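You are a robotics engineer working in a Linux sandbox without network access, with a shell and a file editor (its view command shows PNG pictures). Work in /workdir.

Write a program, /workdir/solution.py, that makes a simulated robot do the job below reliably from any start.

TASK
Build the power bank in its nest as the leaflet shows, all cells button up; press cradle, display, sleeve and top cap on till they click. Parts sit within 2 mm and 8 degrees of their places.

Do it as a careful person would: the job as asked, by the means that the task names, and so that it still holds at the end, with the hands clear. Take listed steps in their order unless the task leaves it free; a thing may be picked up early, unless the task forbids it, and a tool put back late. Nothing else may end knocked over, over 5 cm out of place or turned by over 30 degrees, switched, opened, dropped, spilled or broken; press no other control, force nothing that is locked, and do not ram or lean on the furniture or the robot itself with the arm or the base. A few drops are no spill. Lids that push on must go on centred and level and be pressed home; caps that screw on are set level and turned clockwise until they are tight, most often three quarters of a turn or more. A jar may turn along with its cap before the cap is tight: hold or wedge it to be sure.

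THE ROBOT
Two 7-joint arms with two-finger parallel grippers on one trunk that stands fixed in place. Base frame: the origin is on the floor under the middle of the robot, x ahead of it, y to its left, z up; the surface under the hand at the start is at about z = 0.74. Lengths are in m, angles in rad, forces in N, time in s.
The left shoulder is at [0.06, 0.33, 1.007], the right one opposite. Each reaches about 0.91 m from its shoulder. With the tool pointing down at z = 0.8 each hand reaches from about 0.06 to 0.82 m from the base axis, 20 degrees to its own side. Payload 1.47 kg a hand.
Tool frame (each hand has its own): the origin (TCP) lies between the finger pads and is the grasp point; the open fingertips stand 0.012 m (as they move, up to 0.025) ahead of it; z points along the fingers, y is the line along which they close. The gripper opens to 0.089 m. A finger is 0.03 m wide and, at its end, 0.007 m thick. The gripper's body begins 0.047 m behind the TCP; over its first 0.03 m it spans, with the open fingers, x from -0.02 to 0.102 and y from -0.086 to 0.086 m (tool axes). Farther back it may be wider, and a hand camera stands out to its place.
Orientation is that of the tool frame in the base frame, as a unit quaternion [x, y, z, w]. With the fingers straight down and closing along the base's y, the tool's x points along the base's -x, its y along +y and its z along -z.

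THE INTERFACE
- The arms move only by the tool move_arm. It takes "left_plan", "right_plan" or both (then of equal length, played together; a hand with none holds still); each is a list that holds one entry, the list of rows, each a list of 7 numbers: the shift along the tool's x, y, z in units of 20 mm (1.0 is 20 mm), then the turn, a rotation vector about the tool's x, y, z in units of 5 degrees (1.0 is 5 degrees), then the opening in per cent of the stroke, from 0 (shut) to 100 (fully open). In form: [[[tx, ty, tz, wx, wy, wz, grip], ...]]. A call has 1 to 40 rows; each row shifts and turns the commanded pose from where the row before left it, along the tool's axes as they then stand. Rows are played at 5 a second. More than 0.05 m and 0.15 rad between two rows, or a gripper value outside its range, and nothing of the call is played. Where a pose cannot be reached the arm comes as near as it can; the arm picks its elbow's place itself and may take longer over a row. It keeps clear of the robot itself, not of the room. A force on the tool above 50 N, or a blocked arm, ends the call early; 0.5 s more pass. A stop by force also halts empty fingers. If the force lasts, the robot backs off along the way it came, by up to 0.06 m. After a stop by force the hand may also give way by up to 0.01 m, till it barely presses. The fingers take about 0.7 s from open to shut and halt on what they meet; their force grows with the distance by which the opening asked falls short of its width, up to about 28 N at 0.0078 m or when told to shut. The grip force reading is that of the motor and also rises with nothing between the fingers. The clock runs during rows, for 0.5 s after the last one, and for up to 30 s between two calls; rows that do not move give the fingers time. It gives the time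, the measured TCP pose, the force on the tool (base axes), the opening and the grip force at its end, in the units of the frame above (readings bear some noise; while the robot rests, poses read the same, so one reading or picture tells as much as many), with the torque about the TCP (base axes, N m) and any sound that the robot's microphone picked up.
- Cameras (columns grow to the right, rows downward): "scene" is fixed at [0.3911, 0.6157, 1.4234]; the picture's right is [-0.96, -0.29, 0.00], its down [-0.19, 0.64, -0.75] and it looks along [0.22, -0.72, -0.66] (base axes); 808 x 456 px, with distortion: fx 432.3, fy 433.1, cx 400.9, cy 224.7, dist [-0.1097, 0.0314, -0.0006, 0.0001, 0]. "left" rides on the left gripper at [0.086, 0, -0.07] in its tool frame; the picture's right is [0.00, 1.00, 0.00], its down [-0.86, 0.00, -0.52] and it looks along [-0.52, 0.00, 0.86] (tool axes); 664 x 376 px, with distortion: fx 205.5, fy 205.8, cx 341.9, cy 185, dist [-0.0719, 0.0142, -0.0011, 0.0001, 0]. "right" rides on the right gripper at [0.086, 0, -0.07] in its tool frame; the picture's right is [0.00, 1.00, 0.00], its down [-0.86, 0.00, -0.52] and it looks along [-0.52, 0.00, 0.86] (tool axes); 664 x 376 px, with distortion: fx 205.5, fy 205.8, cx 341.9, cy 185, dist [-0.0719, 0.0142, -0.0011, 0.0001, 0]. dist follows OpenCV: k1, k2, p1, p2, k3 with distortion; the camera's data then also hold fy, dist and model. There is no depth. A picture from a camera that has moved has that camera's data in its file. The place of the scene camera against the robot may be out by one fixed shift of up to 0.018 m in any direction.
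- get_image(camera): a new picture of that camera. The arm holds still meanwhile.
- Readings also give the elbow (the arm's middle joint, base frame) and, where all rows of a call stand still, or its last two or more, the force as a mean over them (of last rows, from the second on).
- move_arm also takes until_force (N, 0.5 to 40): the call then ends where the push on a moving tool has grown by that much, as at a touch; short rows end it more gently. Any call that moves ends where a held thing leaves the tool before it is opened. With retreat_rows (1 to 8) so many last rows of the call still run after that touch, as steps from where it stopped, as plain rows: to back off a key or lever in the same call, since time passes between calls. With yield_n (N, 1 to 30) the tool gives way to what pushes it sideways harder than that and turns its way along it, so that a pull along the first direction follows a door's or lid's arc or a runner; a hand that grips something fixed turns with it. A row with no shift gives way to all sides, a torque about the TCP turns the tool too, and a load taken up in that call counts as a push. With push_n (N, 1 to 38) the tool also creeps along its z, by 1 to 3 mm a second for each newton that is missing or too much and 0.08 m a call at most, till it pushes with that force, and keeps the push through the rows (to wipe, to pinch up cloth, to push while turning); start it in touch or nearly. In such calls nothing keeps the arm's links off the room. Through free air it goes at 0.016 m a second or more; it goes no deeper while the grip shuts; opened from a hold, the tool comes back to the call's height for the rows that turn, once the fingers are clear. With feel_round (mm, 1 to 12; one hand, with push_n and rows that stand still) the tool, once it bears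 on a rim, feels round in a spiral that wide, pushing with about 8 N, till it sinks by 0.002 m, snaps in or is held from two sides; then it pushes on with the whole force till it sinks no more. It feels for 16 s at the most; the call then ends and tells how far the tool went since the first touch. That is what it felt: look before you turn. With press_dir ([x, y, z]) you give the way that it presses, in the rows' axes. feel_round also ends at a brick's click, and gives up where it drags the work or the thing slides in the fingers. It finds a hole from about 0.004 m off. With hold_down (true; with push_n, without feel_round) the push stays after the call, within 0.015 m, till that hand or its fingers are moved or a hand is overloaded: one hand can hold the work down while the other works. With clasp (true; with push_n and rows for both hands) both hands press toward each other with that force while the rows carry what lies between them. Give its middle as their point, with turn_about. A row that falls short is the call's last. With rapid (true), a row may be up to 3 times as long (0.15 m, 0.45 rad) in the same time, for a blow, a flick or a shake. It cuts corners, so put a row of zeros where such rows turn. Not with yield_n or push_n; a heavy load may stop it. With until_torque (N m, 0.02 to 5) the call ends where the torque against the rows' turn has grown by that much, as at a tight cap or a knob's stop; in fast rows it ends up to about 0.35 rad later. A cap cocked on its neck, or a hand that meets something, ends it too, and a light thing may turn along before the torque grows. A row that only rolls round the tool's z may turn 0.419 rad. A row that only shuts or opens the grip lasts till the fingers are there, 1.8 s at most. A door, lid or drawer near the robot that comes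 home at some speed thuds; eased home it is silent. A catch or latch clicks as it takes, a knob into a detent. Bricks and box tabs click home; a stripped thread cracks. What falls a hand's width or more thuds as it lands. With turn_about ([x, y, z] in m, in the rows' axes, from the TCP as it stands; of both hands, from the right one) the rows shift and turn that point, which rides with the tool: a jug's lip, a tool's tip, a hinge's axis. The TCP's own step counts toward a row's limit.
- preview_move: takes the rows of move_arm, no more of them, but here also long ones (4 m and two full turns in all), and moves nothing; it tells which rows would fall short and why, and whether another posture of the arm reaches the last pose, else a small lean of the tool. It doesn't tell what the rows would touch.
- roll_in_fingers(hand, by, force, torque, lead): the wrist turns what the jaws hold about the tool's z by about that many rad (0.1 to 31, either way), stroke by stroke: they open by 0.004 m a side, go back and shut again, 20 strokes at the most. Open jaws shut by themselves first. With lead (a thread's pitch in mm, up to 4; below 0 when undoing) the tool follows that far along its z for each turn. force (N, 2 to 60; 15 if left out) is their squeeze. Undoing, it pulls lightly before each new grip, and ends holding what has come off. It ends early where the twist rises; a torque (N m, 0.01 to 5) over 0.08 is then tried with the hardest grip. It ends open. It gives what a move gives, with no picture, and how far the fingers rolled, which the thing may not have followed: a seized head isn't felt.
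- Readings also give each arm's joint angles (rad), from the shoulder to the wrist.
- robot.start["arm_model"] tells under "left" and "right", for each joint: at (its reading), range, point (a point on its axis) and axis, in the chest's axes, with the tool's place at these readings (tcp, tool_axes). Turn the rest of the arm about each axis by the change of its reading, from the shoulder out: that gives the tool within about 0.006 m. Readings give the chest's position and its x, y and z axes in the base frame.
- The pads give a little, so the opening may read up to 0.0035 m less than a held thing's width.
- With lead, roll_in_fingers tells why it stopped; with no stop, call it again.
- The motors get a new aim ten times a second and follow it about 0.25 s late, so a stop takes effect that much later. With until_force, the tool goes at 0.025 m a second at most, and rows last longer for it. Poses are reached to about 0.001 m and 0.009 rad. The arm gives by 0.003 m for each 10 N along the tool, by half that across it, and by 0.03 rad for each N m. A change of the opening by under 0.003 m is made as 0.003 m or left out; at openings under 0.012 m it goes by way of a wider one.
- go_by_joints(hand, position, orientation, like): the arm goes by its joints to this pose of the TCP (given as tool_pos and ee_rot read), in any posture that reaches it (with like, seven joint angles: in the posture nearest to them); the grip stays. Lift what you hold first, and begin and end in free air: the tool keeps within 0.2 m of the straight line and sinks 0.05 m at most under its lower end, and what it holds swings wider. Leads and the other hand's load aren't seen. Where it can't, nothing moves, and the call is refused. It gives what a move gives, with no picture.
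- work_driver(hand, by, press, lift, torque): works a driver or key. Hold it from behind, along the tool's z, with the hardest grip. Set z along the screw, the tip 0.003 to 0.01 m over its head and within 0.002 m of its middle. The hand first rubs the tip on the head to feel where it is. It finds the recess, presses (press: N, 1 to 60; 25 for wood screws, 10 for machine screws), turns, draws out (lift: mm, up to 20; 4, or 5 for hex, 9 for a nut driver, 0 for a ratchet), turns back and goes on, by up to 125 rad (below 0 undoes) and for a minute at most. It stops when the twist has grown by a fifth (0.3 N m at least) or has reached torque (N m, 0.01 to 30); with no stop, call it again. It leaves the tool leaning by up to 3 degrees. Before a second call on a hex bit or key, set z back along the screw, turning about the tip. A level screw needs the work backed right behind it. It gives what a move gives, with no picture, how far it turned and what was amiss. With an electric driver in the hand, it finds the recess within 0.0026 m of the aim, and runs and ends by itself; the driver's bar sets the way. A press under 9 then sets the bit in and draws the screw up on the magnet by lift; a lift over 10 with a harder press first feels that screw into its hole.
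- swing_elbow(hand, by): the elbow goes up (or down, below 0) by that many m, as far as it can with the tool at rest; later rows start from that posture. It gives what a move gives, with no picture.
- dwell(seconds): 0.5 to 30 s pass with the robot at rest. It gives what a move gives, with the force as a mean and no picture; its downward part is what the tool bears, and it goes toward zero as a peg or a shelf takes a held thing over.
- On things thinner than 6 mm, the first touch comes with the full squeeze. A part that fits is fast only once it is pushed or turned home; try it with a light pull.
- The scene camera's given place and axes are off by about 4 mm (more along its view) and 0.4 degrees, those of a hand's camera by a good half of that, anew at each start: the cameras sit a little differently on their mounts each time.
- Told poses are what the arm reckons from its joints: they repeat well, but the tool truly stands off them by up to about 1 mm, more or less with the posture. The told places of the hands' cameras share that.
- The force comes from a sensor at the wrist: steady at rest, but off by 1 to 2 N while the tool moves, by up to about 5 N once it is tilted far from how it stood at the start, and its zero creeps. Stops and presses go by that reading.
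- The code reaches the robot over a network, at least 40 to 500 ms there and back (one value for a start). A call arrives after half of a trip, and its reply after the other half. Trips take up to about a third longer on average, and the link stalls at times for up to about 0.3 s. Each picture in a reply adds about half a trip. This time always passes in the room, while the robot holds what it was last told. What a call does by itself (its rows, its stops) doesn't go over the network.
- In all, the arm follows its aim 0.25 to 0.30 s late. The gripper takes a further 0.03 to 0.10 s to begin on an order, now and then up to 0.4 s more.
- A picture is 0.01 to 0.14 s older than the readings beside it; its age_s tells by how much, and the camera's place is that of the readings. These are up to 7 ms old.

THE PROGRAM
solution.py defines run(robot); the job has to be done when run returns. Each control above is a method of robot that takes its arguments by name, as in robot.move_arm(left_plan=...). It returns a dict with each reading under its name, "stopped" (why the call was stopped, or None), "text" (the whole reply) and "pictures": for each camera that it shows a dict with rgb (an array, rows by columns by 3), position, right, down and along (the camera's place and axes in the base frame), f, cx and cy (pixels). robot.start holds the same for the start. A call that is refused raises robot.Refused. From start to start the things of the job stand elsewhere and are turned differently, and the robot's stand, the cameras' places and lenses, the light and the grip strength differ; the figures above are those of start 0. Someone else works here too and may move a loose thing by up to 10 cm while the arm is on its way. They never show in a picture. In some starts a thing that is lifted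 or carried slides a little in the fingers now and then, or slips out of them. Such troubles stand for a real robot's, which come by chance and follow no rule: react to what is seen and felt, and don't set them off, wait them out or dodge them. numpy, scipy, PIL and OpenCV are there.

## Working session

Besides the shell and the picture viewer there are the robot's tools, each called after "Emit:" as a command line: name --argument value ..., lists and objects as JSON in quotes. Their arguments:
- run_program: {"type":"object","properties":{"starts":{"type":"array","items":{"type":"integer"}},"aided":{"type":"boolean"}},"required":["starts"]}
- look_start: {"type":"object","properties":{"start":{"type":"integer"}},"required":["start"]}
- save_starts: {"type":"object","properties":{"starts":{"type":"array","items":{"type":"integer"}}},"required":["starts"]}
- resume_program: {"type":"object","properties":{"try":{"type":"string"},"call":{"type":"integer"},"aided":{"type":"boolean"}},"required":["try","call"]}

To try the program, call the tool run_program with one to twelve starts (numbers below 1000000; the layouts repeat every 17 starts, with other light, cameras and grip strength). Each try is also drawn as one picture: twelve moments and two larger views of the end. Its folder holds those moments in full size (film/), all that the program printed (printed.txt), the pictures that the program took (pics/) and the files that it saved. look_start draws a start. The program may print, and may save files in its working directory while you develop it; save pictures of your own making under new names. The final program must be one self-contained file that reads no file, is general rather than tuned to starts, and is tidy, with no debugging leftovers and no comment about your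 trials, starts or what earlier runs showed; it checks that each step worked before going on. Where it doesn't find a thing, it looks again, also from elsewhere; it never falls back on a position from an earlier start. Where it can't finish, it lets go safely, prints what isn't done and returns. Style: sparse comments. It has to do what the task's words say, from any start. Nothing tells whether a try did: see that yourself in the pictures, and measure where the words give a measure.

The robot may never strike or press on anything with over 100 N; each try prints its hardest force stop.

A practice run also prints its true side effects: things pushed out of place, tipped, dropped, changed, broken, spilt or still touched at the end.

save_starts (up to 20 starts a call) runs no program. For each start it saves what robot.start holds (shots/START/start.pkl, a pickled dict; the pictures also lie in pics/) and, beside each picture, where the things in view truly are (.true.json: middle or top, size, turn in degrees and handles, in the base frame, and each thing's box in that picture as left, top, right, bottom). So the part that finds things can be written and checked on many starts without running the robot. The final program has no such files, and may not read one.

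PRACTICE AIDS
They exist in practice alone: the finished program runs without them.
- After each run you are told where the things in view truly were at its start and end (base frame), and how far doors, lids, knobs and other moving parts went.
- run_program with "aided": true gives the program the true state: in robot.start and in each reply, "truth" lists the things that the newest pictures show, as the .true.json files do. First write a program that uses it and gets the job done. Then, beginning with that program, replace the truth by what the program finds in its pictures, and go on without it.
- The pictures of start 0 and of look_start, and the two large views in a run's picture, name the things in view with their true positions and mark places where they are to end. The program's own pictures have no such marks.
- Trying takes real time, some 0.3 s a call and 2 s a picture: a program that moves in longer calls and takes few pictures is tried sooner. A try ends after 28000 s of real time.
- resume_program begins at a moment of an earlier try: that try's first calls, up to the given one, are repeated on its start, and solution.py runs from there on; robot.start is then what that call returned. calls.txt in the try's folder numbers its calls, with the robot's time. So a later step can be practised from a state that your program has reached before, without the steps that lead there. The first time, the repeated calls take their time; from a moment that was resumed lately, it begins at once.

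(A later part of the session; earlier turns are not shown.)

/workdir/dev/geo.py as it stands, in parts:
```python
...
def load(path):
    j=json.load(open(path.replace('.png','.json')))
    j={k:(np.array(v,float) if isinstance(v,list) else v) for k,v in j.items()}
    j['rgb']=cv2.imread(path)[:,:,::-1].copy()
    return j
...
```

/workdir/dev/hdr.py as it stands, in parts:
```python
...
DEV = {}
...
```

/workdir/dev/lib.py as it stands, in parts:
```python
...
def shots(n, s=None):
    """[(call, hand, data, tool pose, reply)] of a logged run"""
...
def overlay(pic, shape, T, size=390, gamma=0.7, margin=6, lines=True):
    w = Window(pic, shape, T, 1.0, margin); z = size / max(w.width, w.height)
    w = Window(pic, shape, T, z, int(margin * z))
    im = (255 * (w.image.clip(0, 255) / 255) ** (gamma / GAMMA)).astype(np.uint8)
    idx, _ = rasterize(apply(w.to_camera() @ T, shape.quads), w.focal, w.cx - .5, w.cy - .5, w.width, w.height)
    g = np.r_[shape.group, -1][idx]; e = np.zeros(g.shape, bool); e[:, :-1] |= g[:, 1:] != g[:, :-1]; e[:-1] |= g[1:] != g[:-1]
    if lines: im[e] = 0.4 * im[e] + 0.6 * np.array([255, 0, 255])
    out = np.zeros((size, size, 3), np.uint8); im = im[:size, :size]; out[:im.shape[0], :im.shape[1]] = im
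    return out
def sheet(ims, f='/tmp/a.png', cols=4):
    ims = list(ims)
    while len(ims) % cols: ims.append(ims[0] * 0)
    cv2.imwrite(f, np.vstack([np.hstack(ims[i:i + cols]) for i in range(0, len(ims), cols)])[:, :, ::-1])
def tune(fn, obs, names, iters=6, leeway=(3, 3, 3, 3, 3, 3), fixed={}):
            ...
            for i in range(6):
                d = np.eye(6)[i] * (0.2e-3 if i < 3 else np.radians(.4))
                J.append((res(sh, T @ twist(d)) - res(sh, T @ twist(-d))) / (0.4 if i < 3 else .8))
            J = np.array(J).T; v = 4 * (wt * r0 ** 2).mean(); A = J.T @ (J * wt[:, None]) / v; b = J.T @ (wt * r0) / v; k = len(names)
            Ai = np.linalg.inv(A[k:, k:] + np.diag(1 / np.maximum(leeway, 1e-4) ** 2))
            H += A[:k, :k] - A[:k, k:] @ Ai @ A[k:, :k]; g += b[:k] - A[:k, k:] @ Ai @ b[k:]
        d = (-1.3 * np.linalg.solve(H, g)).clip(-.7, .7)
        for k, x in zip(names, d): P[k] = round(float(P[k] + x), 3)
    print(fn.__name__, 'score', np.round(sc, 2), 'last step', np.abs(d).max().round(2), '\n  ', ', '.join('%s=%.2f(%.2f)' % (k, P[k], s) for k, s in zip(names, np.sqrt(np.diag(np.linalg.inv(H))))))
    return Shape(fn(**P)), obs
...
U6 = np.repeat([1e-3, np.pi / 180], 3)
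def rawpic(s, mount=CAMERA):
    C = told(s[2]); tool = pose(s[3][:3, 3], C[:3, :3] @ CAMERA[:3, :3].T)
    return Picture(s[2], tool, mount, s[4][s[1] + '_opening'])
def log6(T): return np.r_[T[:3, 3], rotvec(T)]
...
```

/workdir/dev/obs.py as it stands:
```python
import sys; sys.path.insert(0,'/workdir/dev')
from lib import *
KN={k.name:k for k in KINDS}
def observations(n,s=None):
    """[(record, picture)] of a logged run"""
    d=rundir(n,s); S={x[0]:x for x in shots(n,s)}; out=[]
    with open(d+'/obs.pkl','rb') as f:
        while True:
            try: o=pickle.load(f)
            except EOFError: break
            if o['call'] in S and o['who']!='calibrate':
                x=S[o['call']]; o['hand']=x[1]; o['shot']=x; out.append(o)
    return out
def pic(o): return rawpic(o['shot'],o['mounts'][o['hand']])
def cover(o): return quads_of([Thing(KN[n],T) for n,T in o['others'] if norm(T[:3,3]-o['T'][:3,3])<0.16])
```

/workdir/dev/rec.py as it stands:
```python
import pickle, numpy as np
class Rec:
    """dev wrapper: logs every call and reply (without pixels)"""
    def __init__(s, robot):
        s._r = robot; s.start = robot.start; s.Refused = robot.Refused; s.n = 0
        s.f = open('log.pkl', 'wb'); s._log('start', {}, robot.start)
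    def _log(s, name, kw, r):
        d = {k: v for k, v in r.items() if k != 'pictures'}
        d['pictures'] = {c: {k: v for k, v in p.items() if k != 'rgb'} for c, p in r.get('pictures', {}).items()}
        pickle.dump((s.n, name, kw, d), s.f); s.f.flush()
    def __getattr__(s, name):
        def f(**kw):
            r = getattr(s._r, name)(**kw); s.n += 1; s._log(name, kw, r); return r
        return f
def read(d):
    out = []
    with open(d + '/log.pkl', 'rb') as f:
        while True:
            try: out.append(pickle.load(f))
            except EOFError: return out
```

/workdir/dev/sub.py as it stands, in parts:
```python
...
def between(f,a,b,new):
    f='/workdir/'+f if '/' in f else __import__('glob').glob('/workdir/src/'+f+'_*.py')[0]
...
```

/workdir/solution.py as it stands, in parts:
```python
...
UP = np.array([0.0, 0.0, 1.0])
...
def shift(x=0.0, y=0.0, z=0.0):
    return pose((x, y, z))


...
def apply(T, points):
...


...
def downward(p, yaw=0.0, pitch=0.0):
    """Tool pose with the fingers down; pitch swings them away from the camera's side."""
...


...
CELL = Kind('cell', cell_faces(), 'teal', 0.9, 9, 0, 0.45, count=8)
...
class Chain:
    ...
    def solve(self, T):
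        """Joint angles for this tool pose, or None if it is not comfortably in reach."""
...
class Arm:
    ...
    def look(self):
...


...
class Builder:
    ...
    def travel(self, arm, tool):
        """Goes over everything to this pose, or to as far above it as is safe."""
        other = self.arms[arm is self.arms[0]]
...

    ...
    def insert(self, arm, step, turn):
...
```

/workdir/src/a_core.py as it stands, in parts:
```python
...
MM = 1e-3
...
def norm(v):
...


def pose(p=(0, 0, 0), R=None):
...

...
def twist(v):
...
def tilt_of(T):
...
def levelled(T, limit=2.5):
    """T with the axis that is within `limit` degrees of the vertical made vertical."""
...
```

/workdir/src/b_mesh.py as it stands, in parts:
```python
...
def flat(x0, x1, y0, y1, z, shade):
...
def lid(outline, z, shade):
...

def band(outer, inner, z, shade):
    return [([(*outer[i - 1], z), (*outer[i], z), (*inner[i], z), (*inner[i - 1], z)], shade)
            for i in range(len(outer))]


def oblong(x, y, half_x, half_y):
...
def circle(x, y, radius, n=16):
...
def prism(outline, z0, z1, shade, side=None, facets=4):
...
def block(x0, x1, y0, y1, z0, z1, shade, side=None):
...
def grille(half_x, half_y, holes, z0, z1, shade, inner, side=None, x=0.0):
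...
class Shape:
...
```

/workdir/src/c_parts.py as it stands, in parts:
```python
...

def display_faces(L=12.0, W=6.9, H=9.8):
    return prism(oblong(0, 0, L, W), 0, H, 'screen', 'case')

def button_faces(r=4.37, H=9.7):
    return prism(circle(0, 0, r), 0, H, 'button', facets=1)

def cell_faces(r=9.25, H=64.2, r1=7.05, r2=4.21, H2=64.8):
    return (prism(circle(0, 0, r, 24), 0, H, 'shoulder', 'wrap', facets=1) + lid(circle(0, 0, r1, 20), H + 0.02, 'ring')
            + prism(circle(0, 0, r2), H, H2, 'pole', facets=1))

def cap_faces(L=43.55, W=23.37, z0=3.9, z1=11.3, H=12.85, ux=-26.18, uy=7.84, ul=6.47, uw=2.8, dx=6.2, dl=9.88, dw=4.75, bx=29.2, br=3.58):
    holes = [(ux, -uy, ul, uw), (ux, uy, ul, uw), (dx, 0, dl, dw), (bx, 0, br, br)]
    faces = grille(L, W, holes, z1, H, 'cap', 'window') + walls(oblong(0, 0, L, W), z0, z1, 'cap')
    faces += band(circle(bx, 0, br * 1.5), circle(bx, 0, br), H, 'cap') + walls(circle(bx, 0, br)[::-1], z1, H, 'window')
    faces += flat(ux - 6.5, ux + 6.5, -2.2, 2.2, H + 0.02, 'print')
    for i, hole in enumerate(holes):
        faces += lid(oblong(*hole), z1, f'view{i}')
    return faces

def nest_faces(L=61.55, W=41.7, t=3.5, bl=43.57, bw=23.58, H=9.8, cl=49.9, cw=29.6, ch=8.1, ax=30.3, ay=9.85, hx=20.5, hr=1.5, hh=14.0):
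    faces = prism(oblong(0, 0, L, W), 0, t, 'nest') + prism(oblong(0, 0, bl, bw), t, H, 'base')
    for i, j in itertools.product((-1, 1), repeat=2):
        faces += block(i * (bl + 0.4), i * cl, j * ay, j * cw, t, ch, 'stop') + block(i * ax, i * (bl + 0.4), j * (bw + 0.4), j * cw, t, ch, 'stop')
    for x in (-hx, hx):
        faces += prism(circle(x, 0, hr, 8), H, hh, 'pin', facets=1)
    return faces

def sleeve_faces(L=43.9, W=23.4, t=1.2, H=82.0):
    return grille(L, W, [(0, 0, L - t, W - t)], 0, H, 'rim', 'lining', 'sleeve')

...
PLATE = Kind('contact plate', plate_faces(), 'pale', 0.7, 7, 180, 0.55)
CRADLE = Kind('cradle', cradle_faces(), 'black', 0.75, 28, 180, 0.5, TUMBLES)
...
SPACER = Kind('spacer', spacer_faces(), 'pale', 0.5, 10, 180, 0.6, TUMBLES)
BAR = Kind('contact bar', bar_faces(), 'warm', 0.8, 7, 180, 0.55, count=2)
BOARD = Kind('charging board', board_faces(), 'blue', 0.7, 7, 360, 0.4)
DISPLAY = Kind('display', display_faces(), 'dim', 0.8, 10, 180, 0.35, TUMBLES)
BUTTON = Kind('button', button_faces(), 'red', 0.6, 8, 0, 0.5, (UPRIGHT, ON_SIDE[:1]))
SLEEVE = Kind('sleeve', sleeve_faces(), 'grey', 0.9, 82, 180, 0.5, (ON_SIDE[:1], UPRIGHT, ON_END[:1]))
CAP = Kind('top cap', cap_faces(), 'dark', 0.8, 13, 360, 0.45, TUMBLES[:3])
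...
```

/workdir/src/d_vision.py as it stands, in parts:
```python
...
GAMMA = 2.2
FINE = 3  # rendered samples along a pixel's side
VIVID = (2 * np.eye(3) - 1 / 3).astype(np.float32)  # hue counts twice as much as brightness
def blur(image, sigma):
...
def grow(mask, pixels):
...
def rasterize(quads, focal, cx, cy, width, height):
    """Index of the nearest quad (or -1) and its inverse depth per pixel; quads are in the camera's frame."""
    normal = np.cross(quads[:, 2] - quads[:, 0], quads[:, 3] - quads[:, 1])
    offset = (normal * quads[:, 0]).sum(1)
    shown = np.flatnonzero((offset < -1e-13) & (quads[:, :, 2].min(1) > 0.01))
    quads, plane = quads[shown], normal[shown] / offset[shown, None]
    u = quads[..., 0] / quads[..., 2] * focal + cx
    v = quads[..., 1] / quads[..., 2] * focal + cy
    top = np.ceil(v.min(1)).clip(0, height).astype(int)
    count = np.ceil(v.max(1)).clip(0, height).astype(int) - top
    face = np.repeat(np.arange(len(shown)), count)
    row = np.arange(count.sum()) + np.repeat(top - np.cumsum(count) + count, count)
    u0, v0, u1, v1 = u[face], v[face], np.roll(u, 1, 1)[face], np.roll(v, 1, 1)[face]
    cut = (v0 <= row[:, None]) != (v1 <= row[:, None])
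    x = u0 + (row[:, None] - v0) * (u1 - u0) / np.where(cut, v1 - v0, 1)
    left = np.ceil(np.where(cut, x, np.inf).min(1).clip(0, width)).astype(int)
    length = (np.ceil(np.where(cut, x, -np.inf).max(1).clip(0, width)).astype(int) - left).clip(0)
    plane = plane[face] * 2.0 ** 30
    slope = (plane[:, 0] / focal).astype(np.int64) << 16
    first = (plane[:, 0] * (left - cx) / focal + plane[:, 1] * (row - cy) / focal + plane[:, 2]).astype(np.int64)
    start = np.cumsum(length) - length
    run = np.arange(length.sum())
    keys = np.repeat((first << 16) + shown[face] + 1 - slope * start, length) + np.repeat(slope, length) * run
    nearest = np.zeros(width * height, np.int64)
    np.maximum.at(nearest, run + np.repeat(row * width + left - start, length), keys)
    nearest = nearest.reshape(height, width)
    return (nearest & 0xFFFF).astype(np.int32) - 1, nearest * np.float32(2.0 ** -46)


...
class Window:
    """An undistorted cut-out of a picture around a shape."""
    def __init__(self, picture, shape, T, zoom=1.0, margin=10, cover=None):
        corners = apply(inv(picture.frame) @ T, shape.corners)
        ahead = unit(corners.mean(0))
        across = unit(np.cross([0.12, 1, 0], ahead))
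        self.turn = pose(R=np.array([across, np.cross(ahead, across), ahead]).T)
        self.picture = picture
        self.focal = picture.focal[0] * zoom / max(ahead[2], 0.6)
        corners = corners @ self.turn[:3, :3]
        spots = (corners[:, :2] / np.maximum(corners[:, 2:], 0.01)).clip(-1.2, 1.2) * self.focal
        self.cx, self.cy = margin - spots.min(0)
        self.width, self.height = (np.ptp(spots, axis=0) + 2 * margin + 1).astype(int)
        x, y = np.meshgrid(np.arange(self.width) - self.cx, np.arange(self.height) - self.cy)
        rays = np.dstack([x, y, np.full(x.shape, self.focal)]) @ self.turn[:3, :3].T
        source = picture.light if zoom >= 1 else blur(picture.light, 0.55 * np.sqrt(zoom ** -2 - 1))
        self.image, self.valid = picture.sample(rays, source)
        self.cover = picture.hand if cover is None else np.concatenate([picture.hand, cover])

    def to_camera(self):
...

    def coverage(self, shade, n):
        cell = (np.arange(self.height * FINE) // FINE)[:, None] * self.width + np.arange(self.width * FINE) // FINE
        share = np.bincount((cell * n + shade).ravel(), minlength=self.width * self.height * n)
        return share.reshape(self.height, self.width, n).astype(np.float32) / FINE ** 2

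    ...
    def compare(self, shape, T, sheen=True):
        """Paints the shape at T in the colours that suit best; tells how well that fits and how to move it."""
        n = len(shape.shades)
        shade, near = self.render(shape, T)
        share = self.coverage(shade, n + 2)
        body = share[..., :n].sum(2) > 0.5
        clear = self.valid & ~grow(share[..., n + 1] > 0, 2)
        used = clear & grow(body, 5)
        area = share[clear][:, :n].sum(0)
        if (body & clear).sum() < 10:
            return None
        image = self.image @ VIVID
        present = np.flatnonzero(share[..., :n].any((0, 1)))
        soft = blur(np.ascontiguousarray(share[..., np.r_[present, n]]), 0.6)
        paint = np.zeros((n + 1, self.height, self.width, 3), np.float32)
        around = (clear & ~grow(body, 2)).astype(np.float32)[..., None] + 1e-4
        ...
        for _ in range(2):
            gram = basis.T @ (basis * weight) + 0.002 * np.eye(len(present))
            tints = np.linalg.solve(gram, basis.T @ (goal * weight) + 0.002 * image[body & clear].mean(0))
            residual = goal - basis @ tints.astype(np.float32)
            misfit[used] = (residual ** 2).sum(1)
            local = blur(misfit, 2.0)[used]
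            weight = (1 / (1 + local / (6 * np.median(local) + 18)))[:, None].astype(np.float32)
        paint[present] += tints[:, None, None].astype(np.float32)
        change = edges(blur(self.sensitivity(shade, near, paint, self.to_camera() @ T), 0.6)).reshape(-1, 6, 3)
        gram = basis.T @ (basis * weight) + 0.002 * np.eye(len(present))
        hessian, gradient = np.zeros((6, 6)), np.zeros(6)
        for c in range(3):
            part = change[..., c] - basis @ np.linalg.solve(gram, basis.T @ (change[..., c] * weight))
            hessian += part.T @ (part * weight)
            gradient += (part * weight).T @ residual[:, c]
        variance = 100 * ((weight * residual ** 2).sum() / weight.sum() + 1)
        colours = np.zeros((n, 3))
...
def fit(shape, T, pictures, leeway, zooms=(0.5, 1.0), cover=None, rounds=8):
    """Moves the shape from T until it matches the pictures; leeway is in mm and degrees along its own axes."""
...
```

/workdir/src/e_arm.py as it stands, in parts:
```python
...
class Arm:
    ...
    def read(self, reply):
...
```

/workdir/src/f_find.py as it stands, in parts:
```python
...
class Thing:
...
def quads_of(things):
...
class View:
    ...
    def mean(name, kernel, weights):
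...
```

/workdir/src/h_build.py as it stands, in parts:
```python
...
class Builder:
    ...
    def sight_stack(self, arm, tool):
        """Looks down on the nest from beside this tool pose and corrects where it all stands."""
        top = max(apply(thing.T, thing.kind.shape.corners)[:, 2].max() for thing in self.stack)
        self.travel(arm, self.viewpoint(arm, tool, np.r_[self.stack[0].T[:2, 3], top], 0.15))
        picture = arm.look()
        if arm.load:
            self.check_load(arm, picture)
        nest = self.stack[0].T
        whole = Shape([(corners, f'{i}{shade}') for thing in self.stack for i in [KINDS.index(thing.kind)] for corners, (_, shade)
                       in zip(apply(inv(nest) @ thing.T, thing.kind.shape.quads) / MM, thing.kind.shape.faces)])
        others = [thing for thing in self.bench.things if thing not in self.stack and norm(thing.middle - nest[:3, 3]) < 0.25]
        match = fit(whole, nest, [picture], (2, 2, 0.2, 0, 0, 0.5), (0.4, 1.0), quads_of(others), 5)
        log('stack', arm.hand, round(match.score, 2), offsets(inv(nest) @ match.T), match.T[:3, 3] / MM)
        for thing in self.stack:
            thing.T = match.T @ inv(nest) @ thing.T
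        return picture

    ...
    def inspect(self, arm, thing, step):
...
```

View /tmp/a.png

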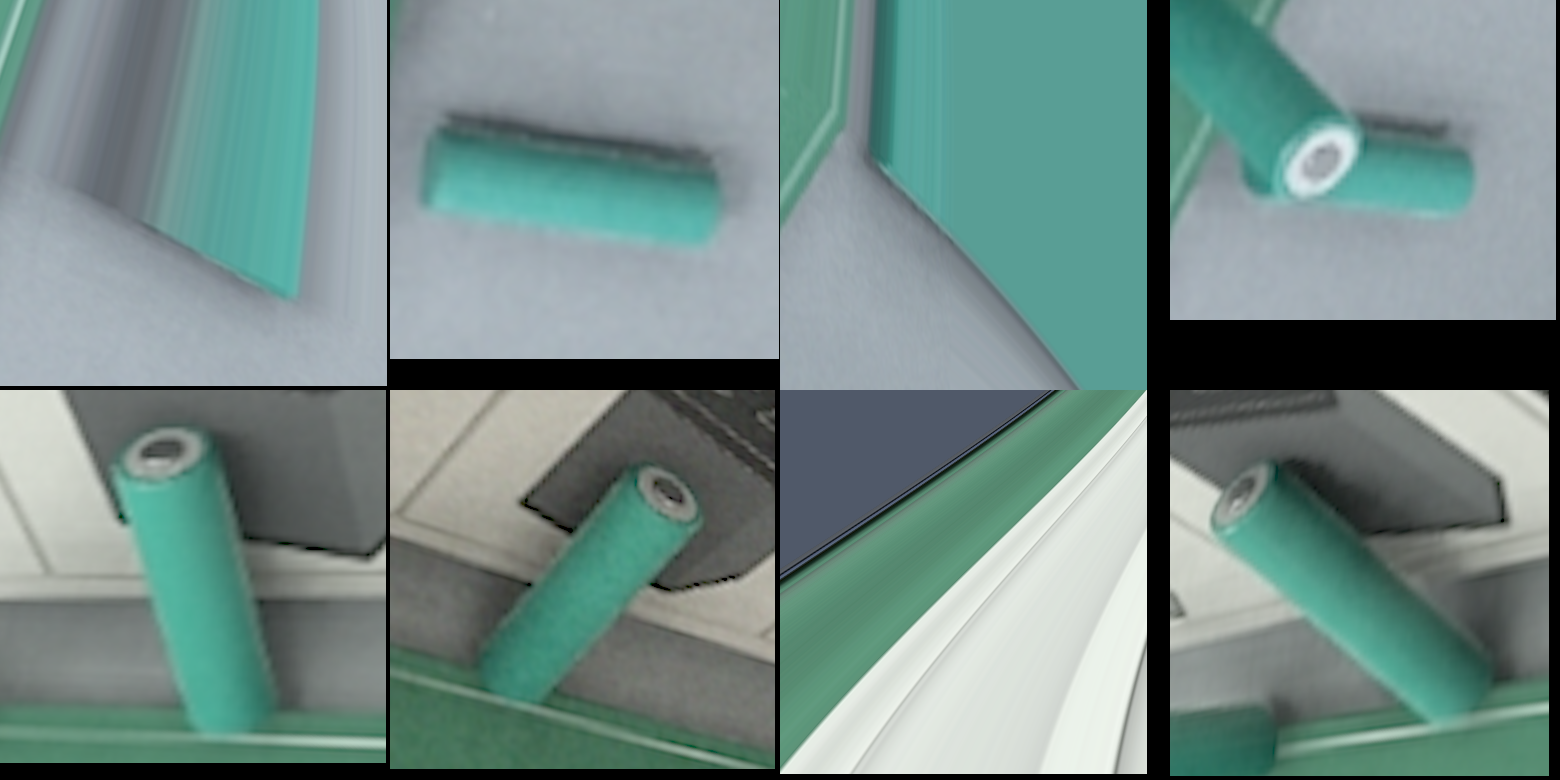

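```bash
cd /workdir; python3 - <<'E'
import sys; sys.path.insert(0,'/workdir/dev')
from lib import *
for n,T in pickle.load(open('dev/bench3.pkl','rb'))[2]:
    if n=='cell' and abs(T[2,2])<.5: print(T)
E
cat src/*.py dev/hdr.py > solution.py; cat >> solution.py <<'E'
def run(robot):
    DEV['r'] = robot = Rec(robot); b = Builder(robot); arm = b.arms[1]
    T = [T for n, T in pickle.load(open('/workdir/dev/bench3.pkl', 'rb'))[2] if n == 'cell' and abs(T[2, 2]) < .5][0]
    mid = apply(T, CELL.shape.middle); b.parked.add(b.arms[0])
    for s in (-1, 1):
        for d in (0.11, 0.16):
            cam = mid + s * d * T[:3, 2] + 0.2 * UP
            for yaw in (np.degrees(np.arctan2(-s * T[1, 2], -s * T[0, 2])), 180, 270, 90):
                tool = downward(cam, yaw) @ shift(-0.086, 0, 0.07)
                if arm.chain.solve(tool) is not None:
                    b.travel(arm, tool); arm.look(); break
E
```

```text
[[ 0.    -0.999  0.051  0.579]
 [-0.     0.051  0.999 -0.452]
 [-1.    -0.    -0.     0.749]
 [ 0.     0.     0.     1.   ]]
```

Emit:
run_program --starts '[3]' --aided true

```text
start 3: the program ran to its end; ended at 12 s after 8 calls; force stops 0; side effects: none; picture: runs/014_start3/film.png
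truly, at the start (base frame, m): contact plate middle [0.495, 0.095, 0.755], turned -90.0 degrees; lithium cell middle [0.571, 0.04, 0.778], turned -30.0 degrees; lithium cell middle [0.548, 0.088, 0.778], turned -88.0 degrees; lithium cell middle [0.699, 0.077, 0.778], turned -116.0 degrees; lithium cell middle [0.622, -0.334, 0.778], turned 42.0 degrees; lithium cell middle [0.69, 0.004, 0.778], turned 117.0 degrees; lithium cell middle [0.564, -0.166, 0.778], turned 149.0 degrees; lithium cell middle [0.614, -0.187, 0.778], turned 80.0 degrees; lithium cell middle [0.581, -0.421, 0.749], turned 177.0 degrees; cell spacer middle [0.65, 0.095, 0.756], turned -90.0 degrees; contact bar middle [0.485, 0.22, 0.758], turned -90.0 degrees; contact bar middle [0.53, 0.22, 0.758], turned -90.0 degrees; charging board middle [0.6, 0.22, 0.76], turned -90.0 degrees; power button cap middle [0.723, 0.01, 0.751], turned 55.0 degrees; cell cradle middle [0.68, -0.083, 0.76], turned 179.0 degrees; charge display middle [0.718, 0.318, 0.745], turned 83.0 degrees
truly, at the end (base frame, m): contact plate middle [0.495, 0.095, 0.755], turned -90.0 degrees; lithium cell middle [0.571, 0.04, 0.778], turned -30.0 degrees; lithium cell middle [0.548, 0.088, 0.778], turned -88.0 degrees; lithium cell middle [0.699, 0.077, 0.778], turned -116.0 degrees; lithium cell middle [0.622, -0.334, 0.778], turned 42.0 degrees; lithium cell middle [0.69, 0.004, 0.778], turned 117.0 degrees; lithium cell middle [0.564, -0.166, 0.778], turned 149.0 degrees; lithium cell middle [0.614, -0.187, 0.778], turned 80.0 degrees; lithium cell middle [0.581, -0.421, 0.749], turned 177.0 degrees; cell spacer middle [0.65, 0.095, 0.756], turned -90.0 degrees; contact bar middle [0.485, 0.22, 0.758], turned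 -90.0 degrees; contact bar middle [0.53, 0.22, 0.758], turned -90.0 degrees; charging board middle [0.6, 0.22, 0.76], turned -90.0 degrees; power button cap middle [0.723, 0.01, 0.751], turned 55.0 degrees; cell cradle middle [0.68, -0.083, 0.76], turned 179.0 degrees; charge display middle [0.718, 0.318, 0.745], turned 83.0 degrees
```

```bash
cd /workdir; python3 - <<'E'
import sys; sys.path.insert(0,'/workdir/dev')
from lib import *
T = [T for n, T in pickle.load(open('/workdir/dev/bench3.pkl', 'rb'))[2] if n == 'cell' and abs(T[2, 2]) < .5][0]
sheet([overlay(rawpic(s),CELL.shape,T,lines=False,margin=8) for s in shots(14,3)])
E
```

```text
(no output)
```

View /tmp/a.png

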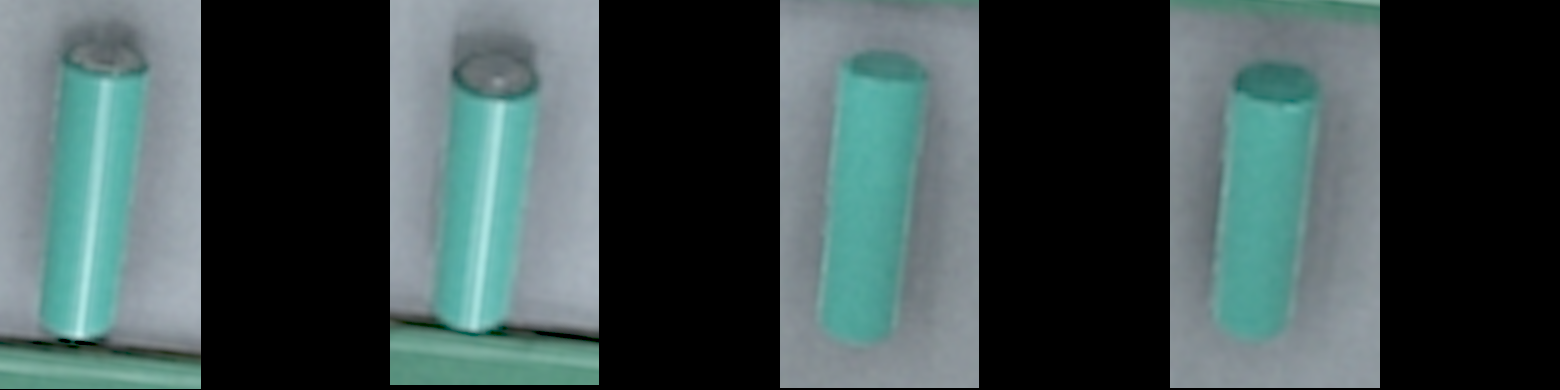

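```bash
cd /workdir; python3 - <<'E'
import sys; sys.path.insert(0,'dev'); from sub import *
between('d',"        self.cover = picture.hand if cover","    def coverage","""        self.view = inv(picture.frame @ self.turn)
        self.cover = self.draw(picture.hand if cover is None else np.concatenate([picture.hand, cover]), 1)[1]

    def draw(self, quads, fine):
        return rasterize(apply(self.view, quads), self.focal * fine, (self.cx + 0.5) * fine - 0.5,
                         (self.cy + 0.5) * fine - 0.5, self.width * fine, self.height * fine)

    def render(self, shape, T):
        \"\"\"Shade of each fine sample (the last is the background), its inverse depth, and the pixels in plain view.\"\"\"
        index, near = self.draw(apply(T, shape.quads), FINE)
        body = near[FINE // 2::FINE, FINE // 2::FINE]
        body = np.where(body > 0, body, cv2.dilate(np.ascontiguousarray(body), np.ones((13, 13))))
        hidden = self.cover > body * (1 + 1.5 * MM * body)
        return np.r_[shape.group, len(shape.shades)].astype(np.int32)[index], near, self.valid & ~grow(hidden, 2)

""")
sub('d',"""        shade, near = self.render(shape, T)
        share = self.coverage(shade, n + 2)
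        body = share[..., :n].sum(2) > 0.5
        clear = self.valid & ~grow(share[..., n + 1] > 0, 2)
""","""        shade, near, clear = self.render(shape, T)
        share = self.coverage(shade, n + 1)
        body = share[..., n] < 0.5
""")
sub('d',"self.to_camera() @ T","self.view @ T")
sub('d',"nearest * np.float32(2.0 ** -46)","nearest.astype(np.float32) * 2.0 ** -46")
sub('dev/lib.py',"w.to_camera()","w.view")
sub('b',"""def band(outer, inner, z, shade):
    return [([(*outer[i - 1], z), (*outer[i], z), (*inner[i], z), (*inner[i - 1], z)], shade)""","""def band(outer, z0, inner, z1, shade):
    return [([(*outer[i - 1], z0), (*outer[i], z0), (*inner[i], z1), (*inner[i - 1], z1)], shade)""")
between('c',"def display_faces","def button_faces","""def display_faces(L=12.0, W=7.0, H=9.8, dx=3.3, y1=2.15, y0=-1.95, r1=2.5, r0=2.8, s=1.5):
    faces = prism(oblong(0, 0, L, W), 0, H, 'screen', 'case')
    for x, (y, r) in itertools.product((-dx, dx), ((y1, r1), (y0, r0))):
        faces += band(circle(x, y, r, 10), H + 0.02, circle(x, y, r - s, 10), H + 0.02, 'digit')
    return faces

""")
between('c',"def cell_faces","def cap_faces","""def cell_faces(r=9.2, H=64.0, r1=7.05, r2=4.0, H2=65.0, b=0.7, bz=0.7):
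    side, end = circle(0, 0, r, 20), circle(0, 0, r - b, 20)
    return (lid(end[::-1], 0, 'foot') + band(end, 0, side, bz, 'wrap') + band(side, bz, side, H - bz, 'wrap')
            + band(side, H - bz, end, H, 'shoulder') + lid(end, H, 'shoulder') + lid(circle(0, 0, r1, 20), H + 0.02, 'ring')
            + prism(circle(0, 0, r2, 12), H, H2, 'pole', facets=1))

""")
sub('c',"band(circle(bx, 0, br * 1.5), circle(bx, 0, br), H, 'cap')","band(circle(bx, 0, br * 1.5), H, circle(bx, 0, br), H, 'cap')")
sub('c',"    faces += flat(ux - 6.5","    faces += grille(L - 1.6, W - 1.6, [(0, 0, L - 2.8, W - 2.8)], 0, z1, 'lip', 'lip') + band(oblong(0, 0, L - 1.6, W - 1.6), z0, oblong(0, 0, L, W), z0, 'lip')\n    faces += flat(ux - 6.5")
between('c',"def nest_faces","def sleeve_faces","""def base_faces(bl=43.85, bw=23.35, t=3.5, H=9.8, hx=20.5, hr=1.5, hh=14.0):
    faces = prism(oblong(0, 0, bl, bw), t, H, 'base')
    for x in (-hx, hx):
        faces += prism(circle(x, 0, hr, 8), H, hh, 'pin', facets=1)
    return faces

def nest_faces(L=61.55, W=41.7, t=3.5, bl=43.57, bw=23.58, H=9.8, cl=49.9, cw=29.6, ch=8.1, ax=30.3, ay=9.85, g=0.4):
    faces = prism(oblong(0, 0, L, W), 0, t, 'nest') + base_faces(bl, bw, t, H)
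    for i, j in itertools.product((-1, 1), repeat=2):
        faces += block(i * (bl + g), i * cl, j * ay, j * cw, t, ch, 'stop') + block(i * ax, i * (bl + g), j * (bw + g), j * cw, t, ch, 'stop')
    return faces

""")
E
cat > dev/tune2.py <<'E'
import sys; sys.path.insert(0,'/workdir/dev')
from obs import *
import inspect
def cover(o,r=0.14): return quads_of([Thing(KN[n],T) for n,T in o['others'] if norm(T[:3,3]-o['T'][:3,3])<r and n in KN and abs(np.linalg.det(T)-1)<1e-3])
def tune2(fn, groups, names, iters=5, fixed={}, prior=0.6):
    """groups: [pictures, T, leeway, cover]"""
    P = {k: v.default for k, v in inspect.signature(fn).parameters.items()}; P.update(fixed); P0=dict(P)
    cur=[g[1] for g in groups]; k=len(names)
    for it in range(iters):
        sh = Shape(fn(**P)); n = len(sh.shades)
        alts = [[Shape(fn(**{**P, q: P[q] + s * 0.2})) for s in (-1, 1)] for q in names]
        H = np.eye(k)/prior**2; g = np.array([P[q]-P0[q] for q in names])/prior**2; sc = []
        for gi,(ps,T0,lee,cov) in enumerate(groups):
            m = fit(sh, T0, ps, lee, zooms=(1.0,), cover=cov); T = cur[gi]= m.T; sc.append(m.score)
            A=np.zeros((k+6,k+6)); b=np.zeros(k+6)
            for p in ps:
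                w = Window(p, sh, T, cover=cov); r = w.compare(sh, T, False)
                if r is None: continue
                shade,_,clear=w.render(sh,T); share = w.coverage(shade, n + 1); body = share[..., n] < .5
                around = (clear & ~grow(body, 2)).astype(np.float32)[..., None] + 1e-4
                ground = blur(w.image * around, 2.) / blur(around, 2.); used = clear & grow(body, 5); gate = used[..., None].astype(np.float32)
                gain = ((blur(w.image.mean(2), 1.5)[used, None].clip(0) + 1.5) / 255) ** (1 / GAMMA - 1) / GAMMA
                def res(s, T):
                    a = blur(w.coverage(w.render(s, T)[0], n + 1), .6); d = ((w.image - a[..., :n] @ (255 * (r['colours'] / 255) ** GAMMA) - a[..., n:n + 1] * ground) * gate)@VIVID
                    return ((blur(d, .6) - .85 * blur(d, 2.5))[used] * gain).ravel()
                r0 = res(sh, T); wt = 1 / (1 + r0 ** 2 / (9 * np.median(r0 ** 2) + 30))
                J = [(res(b_, T) - res(a_, T)) / 0.4 for a_, b_ in alts]
                for i in range(6):
                    d = np.eye(6)[i] * (0.2e-3 if i < 3 else np.radians(.4))
                    J.append((res(sh, T @ twist(d)) - res(sh, T @ twist(-d))) / (0.4 if i < 3 else .8))
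                J = np.array(J).T; v = 100 * ((wt * r0 ** 2).mean()+1); A += J.T @ (J * wt[:, None]) / v; b += J.T @ (wt * r0) / v
            S=np.diag(1 / np.maximum(lee, 1e-4) ** 2); b[k:]+=S@(log6(inv(T0)@T)/U6)
            Ai = np.linalg.inv(A[k:, k:] + S)
            H += A[:k, :k] - A[:k, k:] @ Ai @ A[k:, :k]; g += b[:k] - A[:k, k:] @ Ai @ b[k:]
        d = (-1.2 * np.linalg.solve(H, g)).clip(-.7, .7)
        for q, x in zip(names, d): P[q] = round(float(P[q] + x), 3)
    print(fn.__name__, 'score', np.round(sc, 2), 'last step', np.abs(d).max().round(2), '\n  ', ', '.join('%s=%.2f(%.2f)' % (q, P[q], s) for q, s in zip(names, np.sqrt(np.diag(np.linalg.inv(H))))))
    print('   dz',np.round([(a[2,3]-g[1][2,3])/MM for a,g in zip(cur,groups)],2))
    return P
def setdefaults(fn,P):
    import re
    s=open('/workdir/src/c_parts.py').read(); s=re.sub(r'def %s\(.*\):'%fn.__name__,'def %s(%s):'%(fn.__name__,', '.join('%s=%s'%(k,round(v,2)) for k,v in P.items())),s); open('/workdir/src/c_parts.py','w').write(s)
def pickgroups(runs,name,hand=True):
    G=[]
    for n,s in runs:
        O=[o for o in observations(n,s) if o['kind']==name and abs(np.linalg.det(o['T'])-1)<1e-3]
        for a,b in zip(O,O[1:]):
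            if a['who']==b['who']=='pick' and b['call']-a['call']<4:
                lv=tilt_of(levelled(a['T0']))<.01; G.append([[pic(a),pic(b)],pose(np.r_[a['T'][:2,3],a['T0'][2,3]],a['T'][:3,:3]),(2,2,.2,0,0,2*(KN[name].period>0)) if lv else (3,3,3,3,3,3),cover(a)])
            if hand and a['who']=='pick' and b['who']=='check_load': G.append([[pic(b)],b['T0'],(.6,.6,.4,.7,.7,.3),None])
    return G
E
cat > /tmp/t1.py <<'E'
import sys; sys.path.insert(0,'/workdir/dev')
from tune2 import *
R=[(11,0),(11,1),(11,5),(11,6),(13,5)]
if sys.argv[1]=='0':
    tune2(plate_faces,pickgroups(R,PLATE.name),'L W t r h pitch hx'.split())
    tune2(cell_faces,pickgroups(R,CELL.name)[::3],'r H r1 r2 H2 b bz'.split())
    tune2(bar_faces,pickgroups(R,BAR.name,False),'L W t l w H'.split())
    tune2(display_faces,pickgroups(R,DISPLAY.name),'L W H dx y1 y0 r1 r0 s'.split())
    tune2(button_faces,pickgroups(R,BUTTON.name),'r H'.split())
    tune2(sleeve_faces,pickgroups(R,SLEEVE.name),'L W t H'.split())
else:
    tune2(cradle_faces,pickgroups(R,CRADLE.name),'L W p H pitch'.split())
    tune2(spacer_faces,pickgroups(R,SPACER.name),'L W p h1 h2 s sl h3 H bx by ax ay'.split(),iters=4)
    tune2(board_faces,pickgroups(R,BOARD.name),'L W t ux uy ul uw H dx dl dw fh bx bl'.split(),iters=4)
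    tune2(cap_faces,pickgroups(R,CAP.name),'L W z0 H'.split(),iters=4)
E
(python3 /tmp/t1.py 0 > /tmp/o0 2>&1 &); time python3 /tmp/t1.py 1; cat /tmp/o0
```

```text
cradle_faces score [0.6  0.64 0.7  0.69 0.66 0.67 0.63 0.71] last step 0.01 
   L=41.43(0.02), W=21.09(0.01), p=9.56(0.01), H=28.04(0.05), pitch=20.39(0.01)
   dz [-0.29 -0.    0.42 -0.29  0.24  0.14 -0.19 -0.36]
spacer_faces score [0.77 0.66 0.79 0.64 0.74] last step 0.03 
   L=41.23(0.03), W=20.86(0.02), p=9.73(0.02), h1=8.01(0.09), h2=10.39(0.09), s=5.68(0.01), sl=39.80(0.04), h3=16.66(0.18), H=19.74(0.10), bx=39.31(0.06), by=18.75(0.07), ax=32.52(0.08), ay=11.95(0.06)
   dz [-0.32 -0.1  -0.15 -0.04  0.37]
board_faces score [0.47 0.45 0.44 0.45 0.41 0.4 ] last step 0.03 
   L=38.68(0.05), W=18.34(0.03), t=1.61(0.09), ux=-25.96(0.05), uy=7.97(0.02), ul=7.05(0.03), uw=3.33(0.01), H=11.81(0.10), dx=6.00(0.08), dl=12.35(0.07), dw=7.28(0.05), fh=4.09(0.15), bx=28.85(0.08), bl=4.87(0.06)
   dz [-0.01 -0.09 -0.    0.01  0.    0.05]
cap_faces score [0.52 0.62] last step 0.0 
   L=43.55(0.06), W=23.36(0.04), z0=4.02(0.25), H=12.95(0.12)
   dz [-0.32  0.08]
real	0m47.603s
user	0m45.378s
sys	0m1.049s
```

```bash
sleep 20; cat /tmp/o0
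```

```text
plate_faces score [0.69 0.61 0.73 0.64 0.67 0.59 0.71 0.62] last step 0.08 
   L=39.51(0.03), W=19.21(0.02), t=1.52(0.10), r=4.37(0.03), h=3.97(0.11), pitch=20.29(0.03), hx=20.38(0.08)
   dz [ 0.02  0.06 -0.07  0.31 -0.11  0.09  0.02 -0.03]
cell_faces score [0.74 0.61 0.65 0.69 0.73 0.65 0.67 0.59 0.71 0.59 0.7  0.61 0.68 0.65 0.65 0.68 0.71 0.48 0.72 0.61 0.65] last step 0.06 
   r=8.86(0.02), H=64.19(0.09), r1=7.10(0.02), r2=3.58(0.02), H2=65.39(0.10), b=0.56(0.16), bz=0.47(0.09)
   dz [ 0.07 -0.02 -0.01  0.    0.12  0.16 -0.03  0.05  0.03  0.18  0.09 -0.02 -0.1   0.05 -0.01  0.02 -0.03 -0.11 -0.8   0.17 -0.07]
bar_faces score [0.81 0.8  0.81 0.82] last step 0.05 
   L=39.01(0.05), W=4.91(0.02), t=1.16(0.20), l=6.87(0.21), w=1.12(0.19), H=7.64(0.45)
   dz [-0.06  0.01 -0.01  0.11]
display_faces score [0.61 0.57 0.65 0.83] last step 0.01 
   L=11.96(0.09), W=6.88(0.06), H=9.51(0.13), dx=3.50(0.07), y1=2.04(0.16), y0=-1.90(0.15), r1=2.70(0.10), r0=2.81(0.10), s=1.33(0.14)
   dz [-0.22  0.14  0.14 -0.08]
button_faces score [0.71 0.77 0.74] last step 0.08 
   r=4.12(0.05), H=10.19(0.19)
   dz [-0.01  0.02 -0.09]
sleeve_faces score [0.66 0.58 0.53] last step 0.06 
   L=43.66(0.04), W=23.15(0.03), t=1.47(0.04), H=82.04(0.12)
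   dz [-0.41  0.01 -0.27]
```

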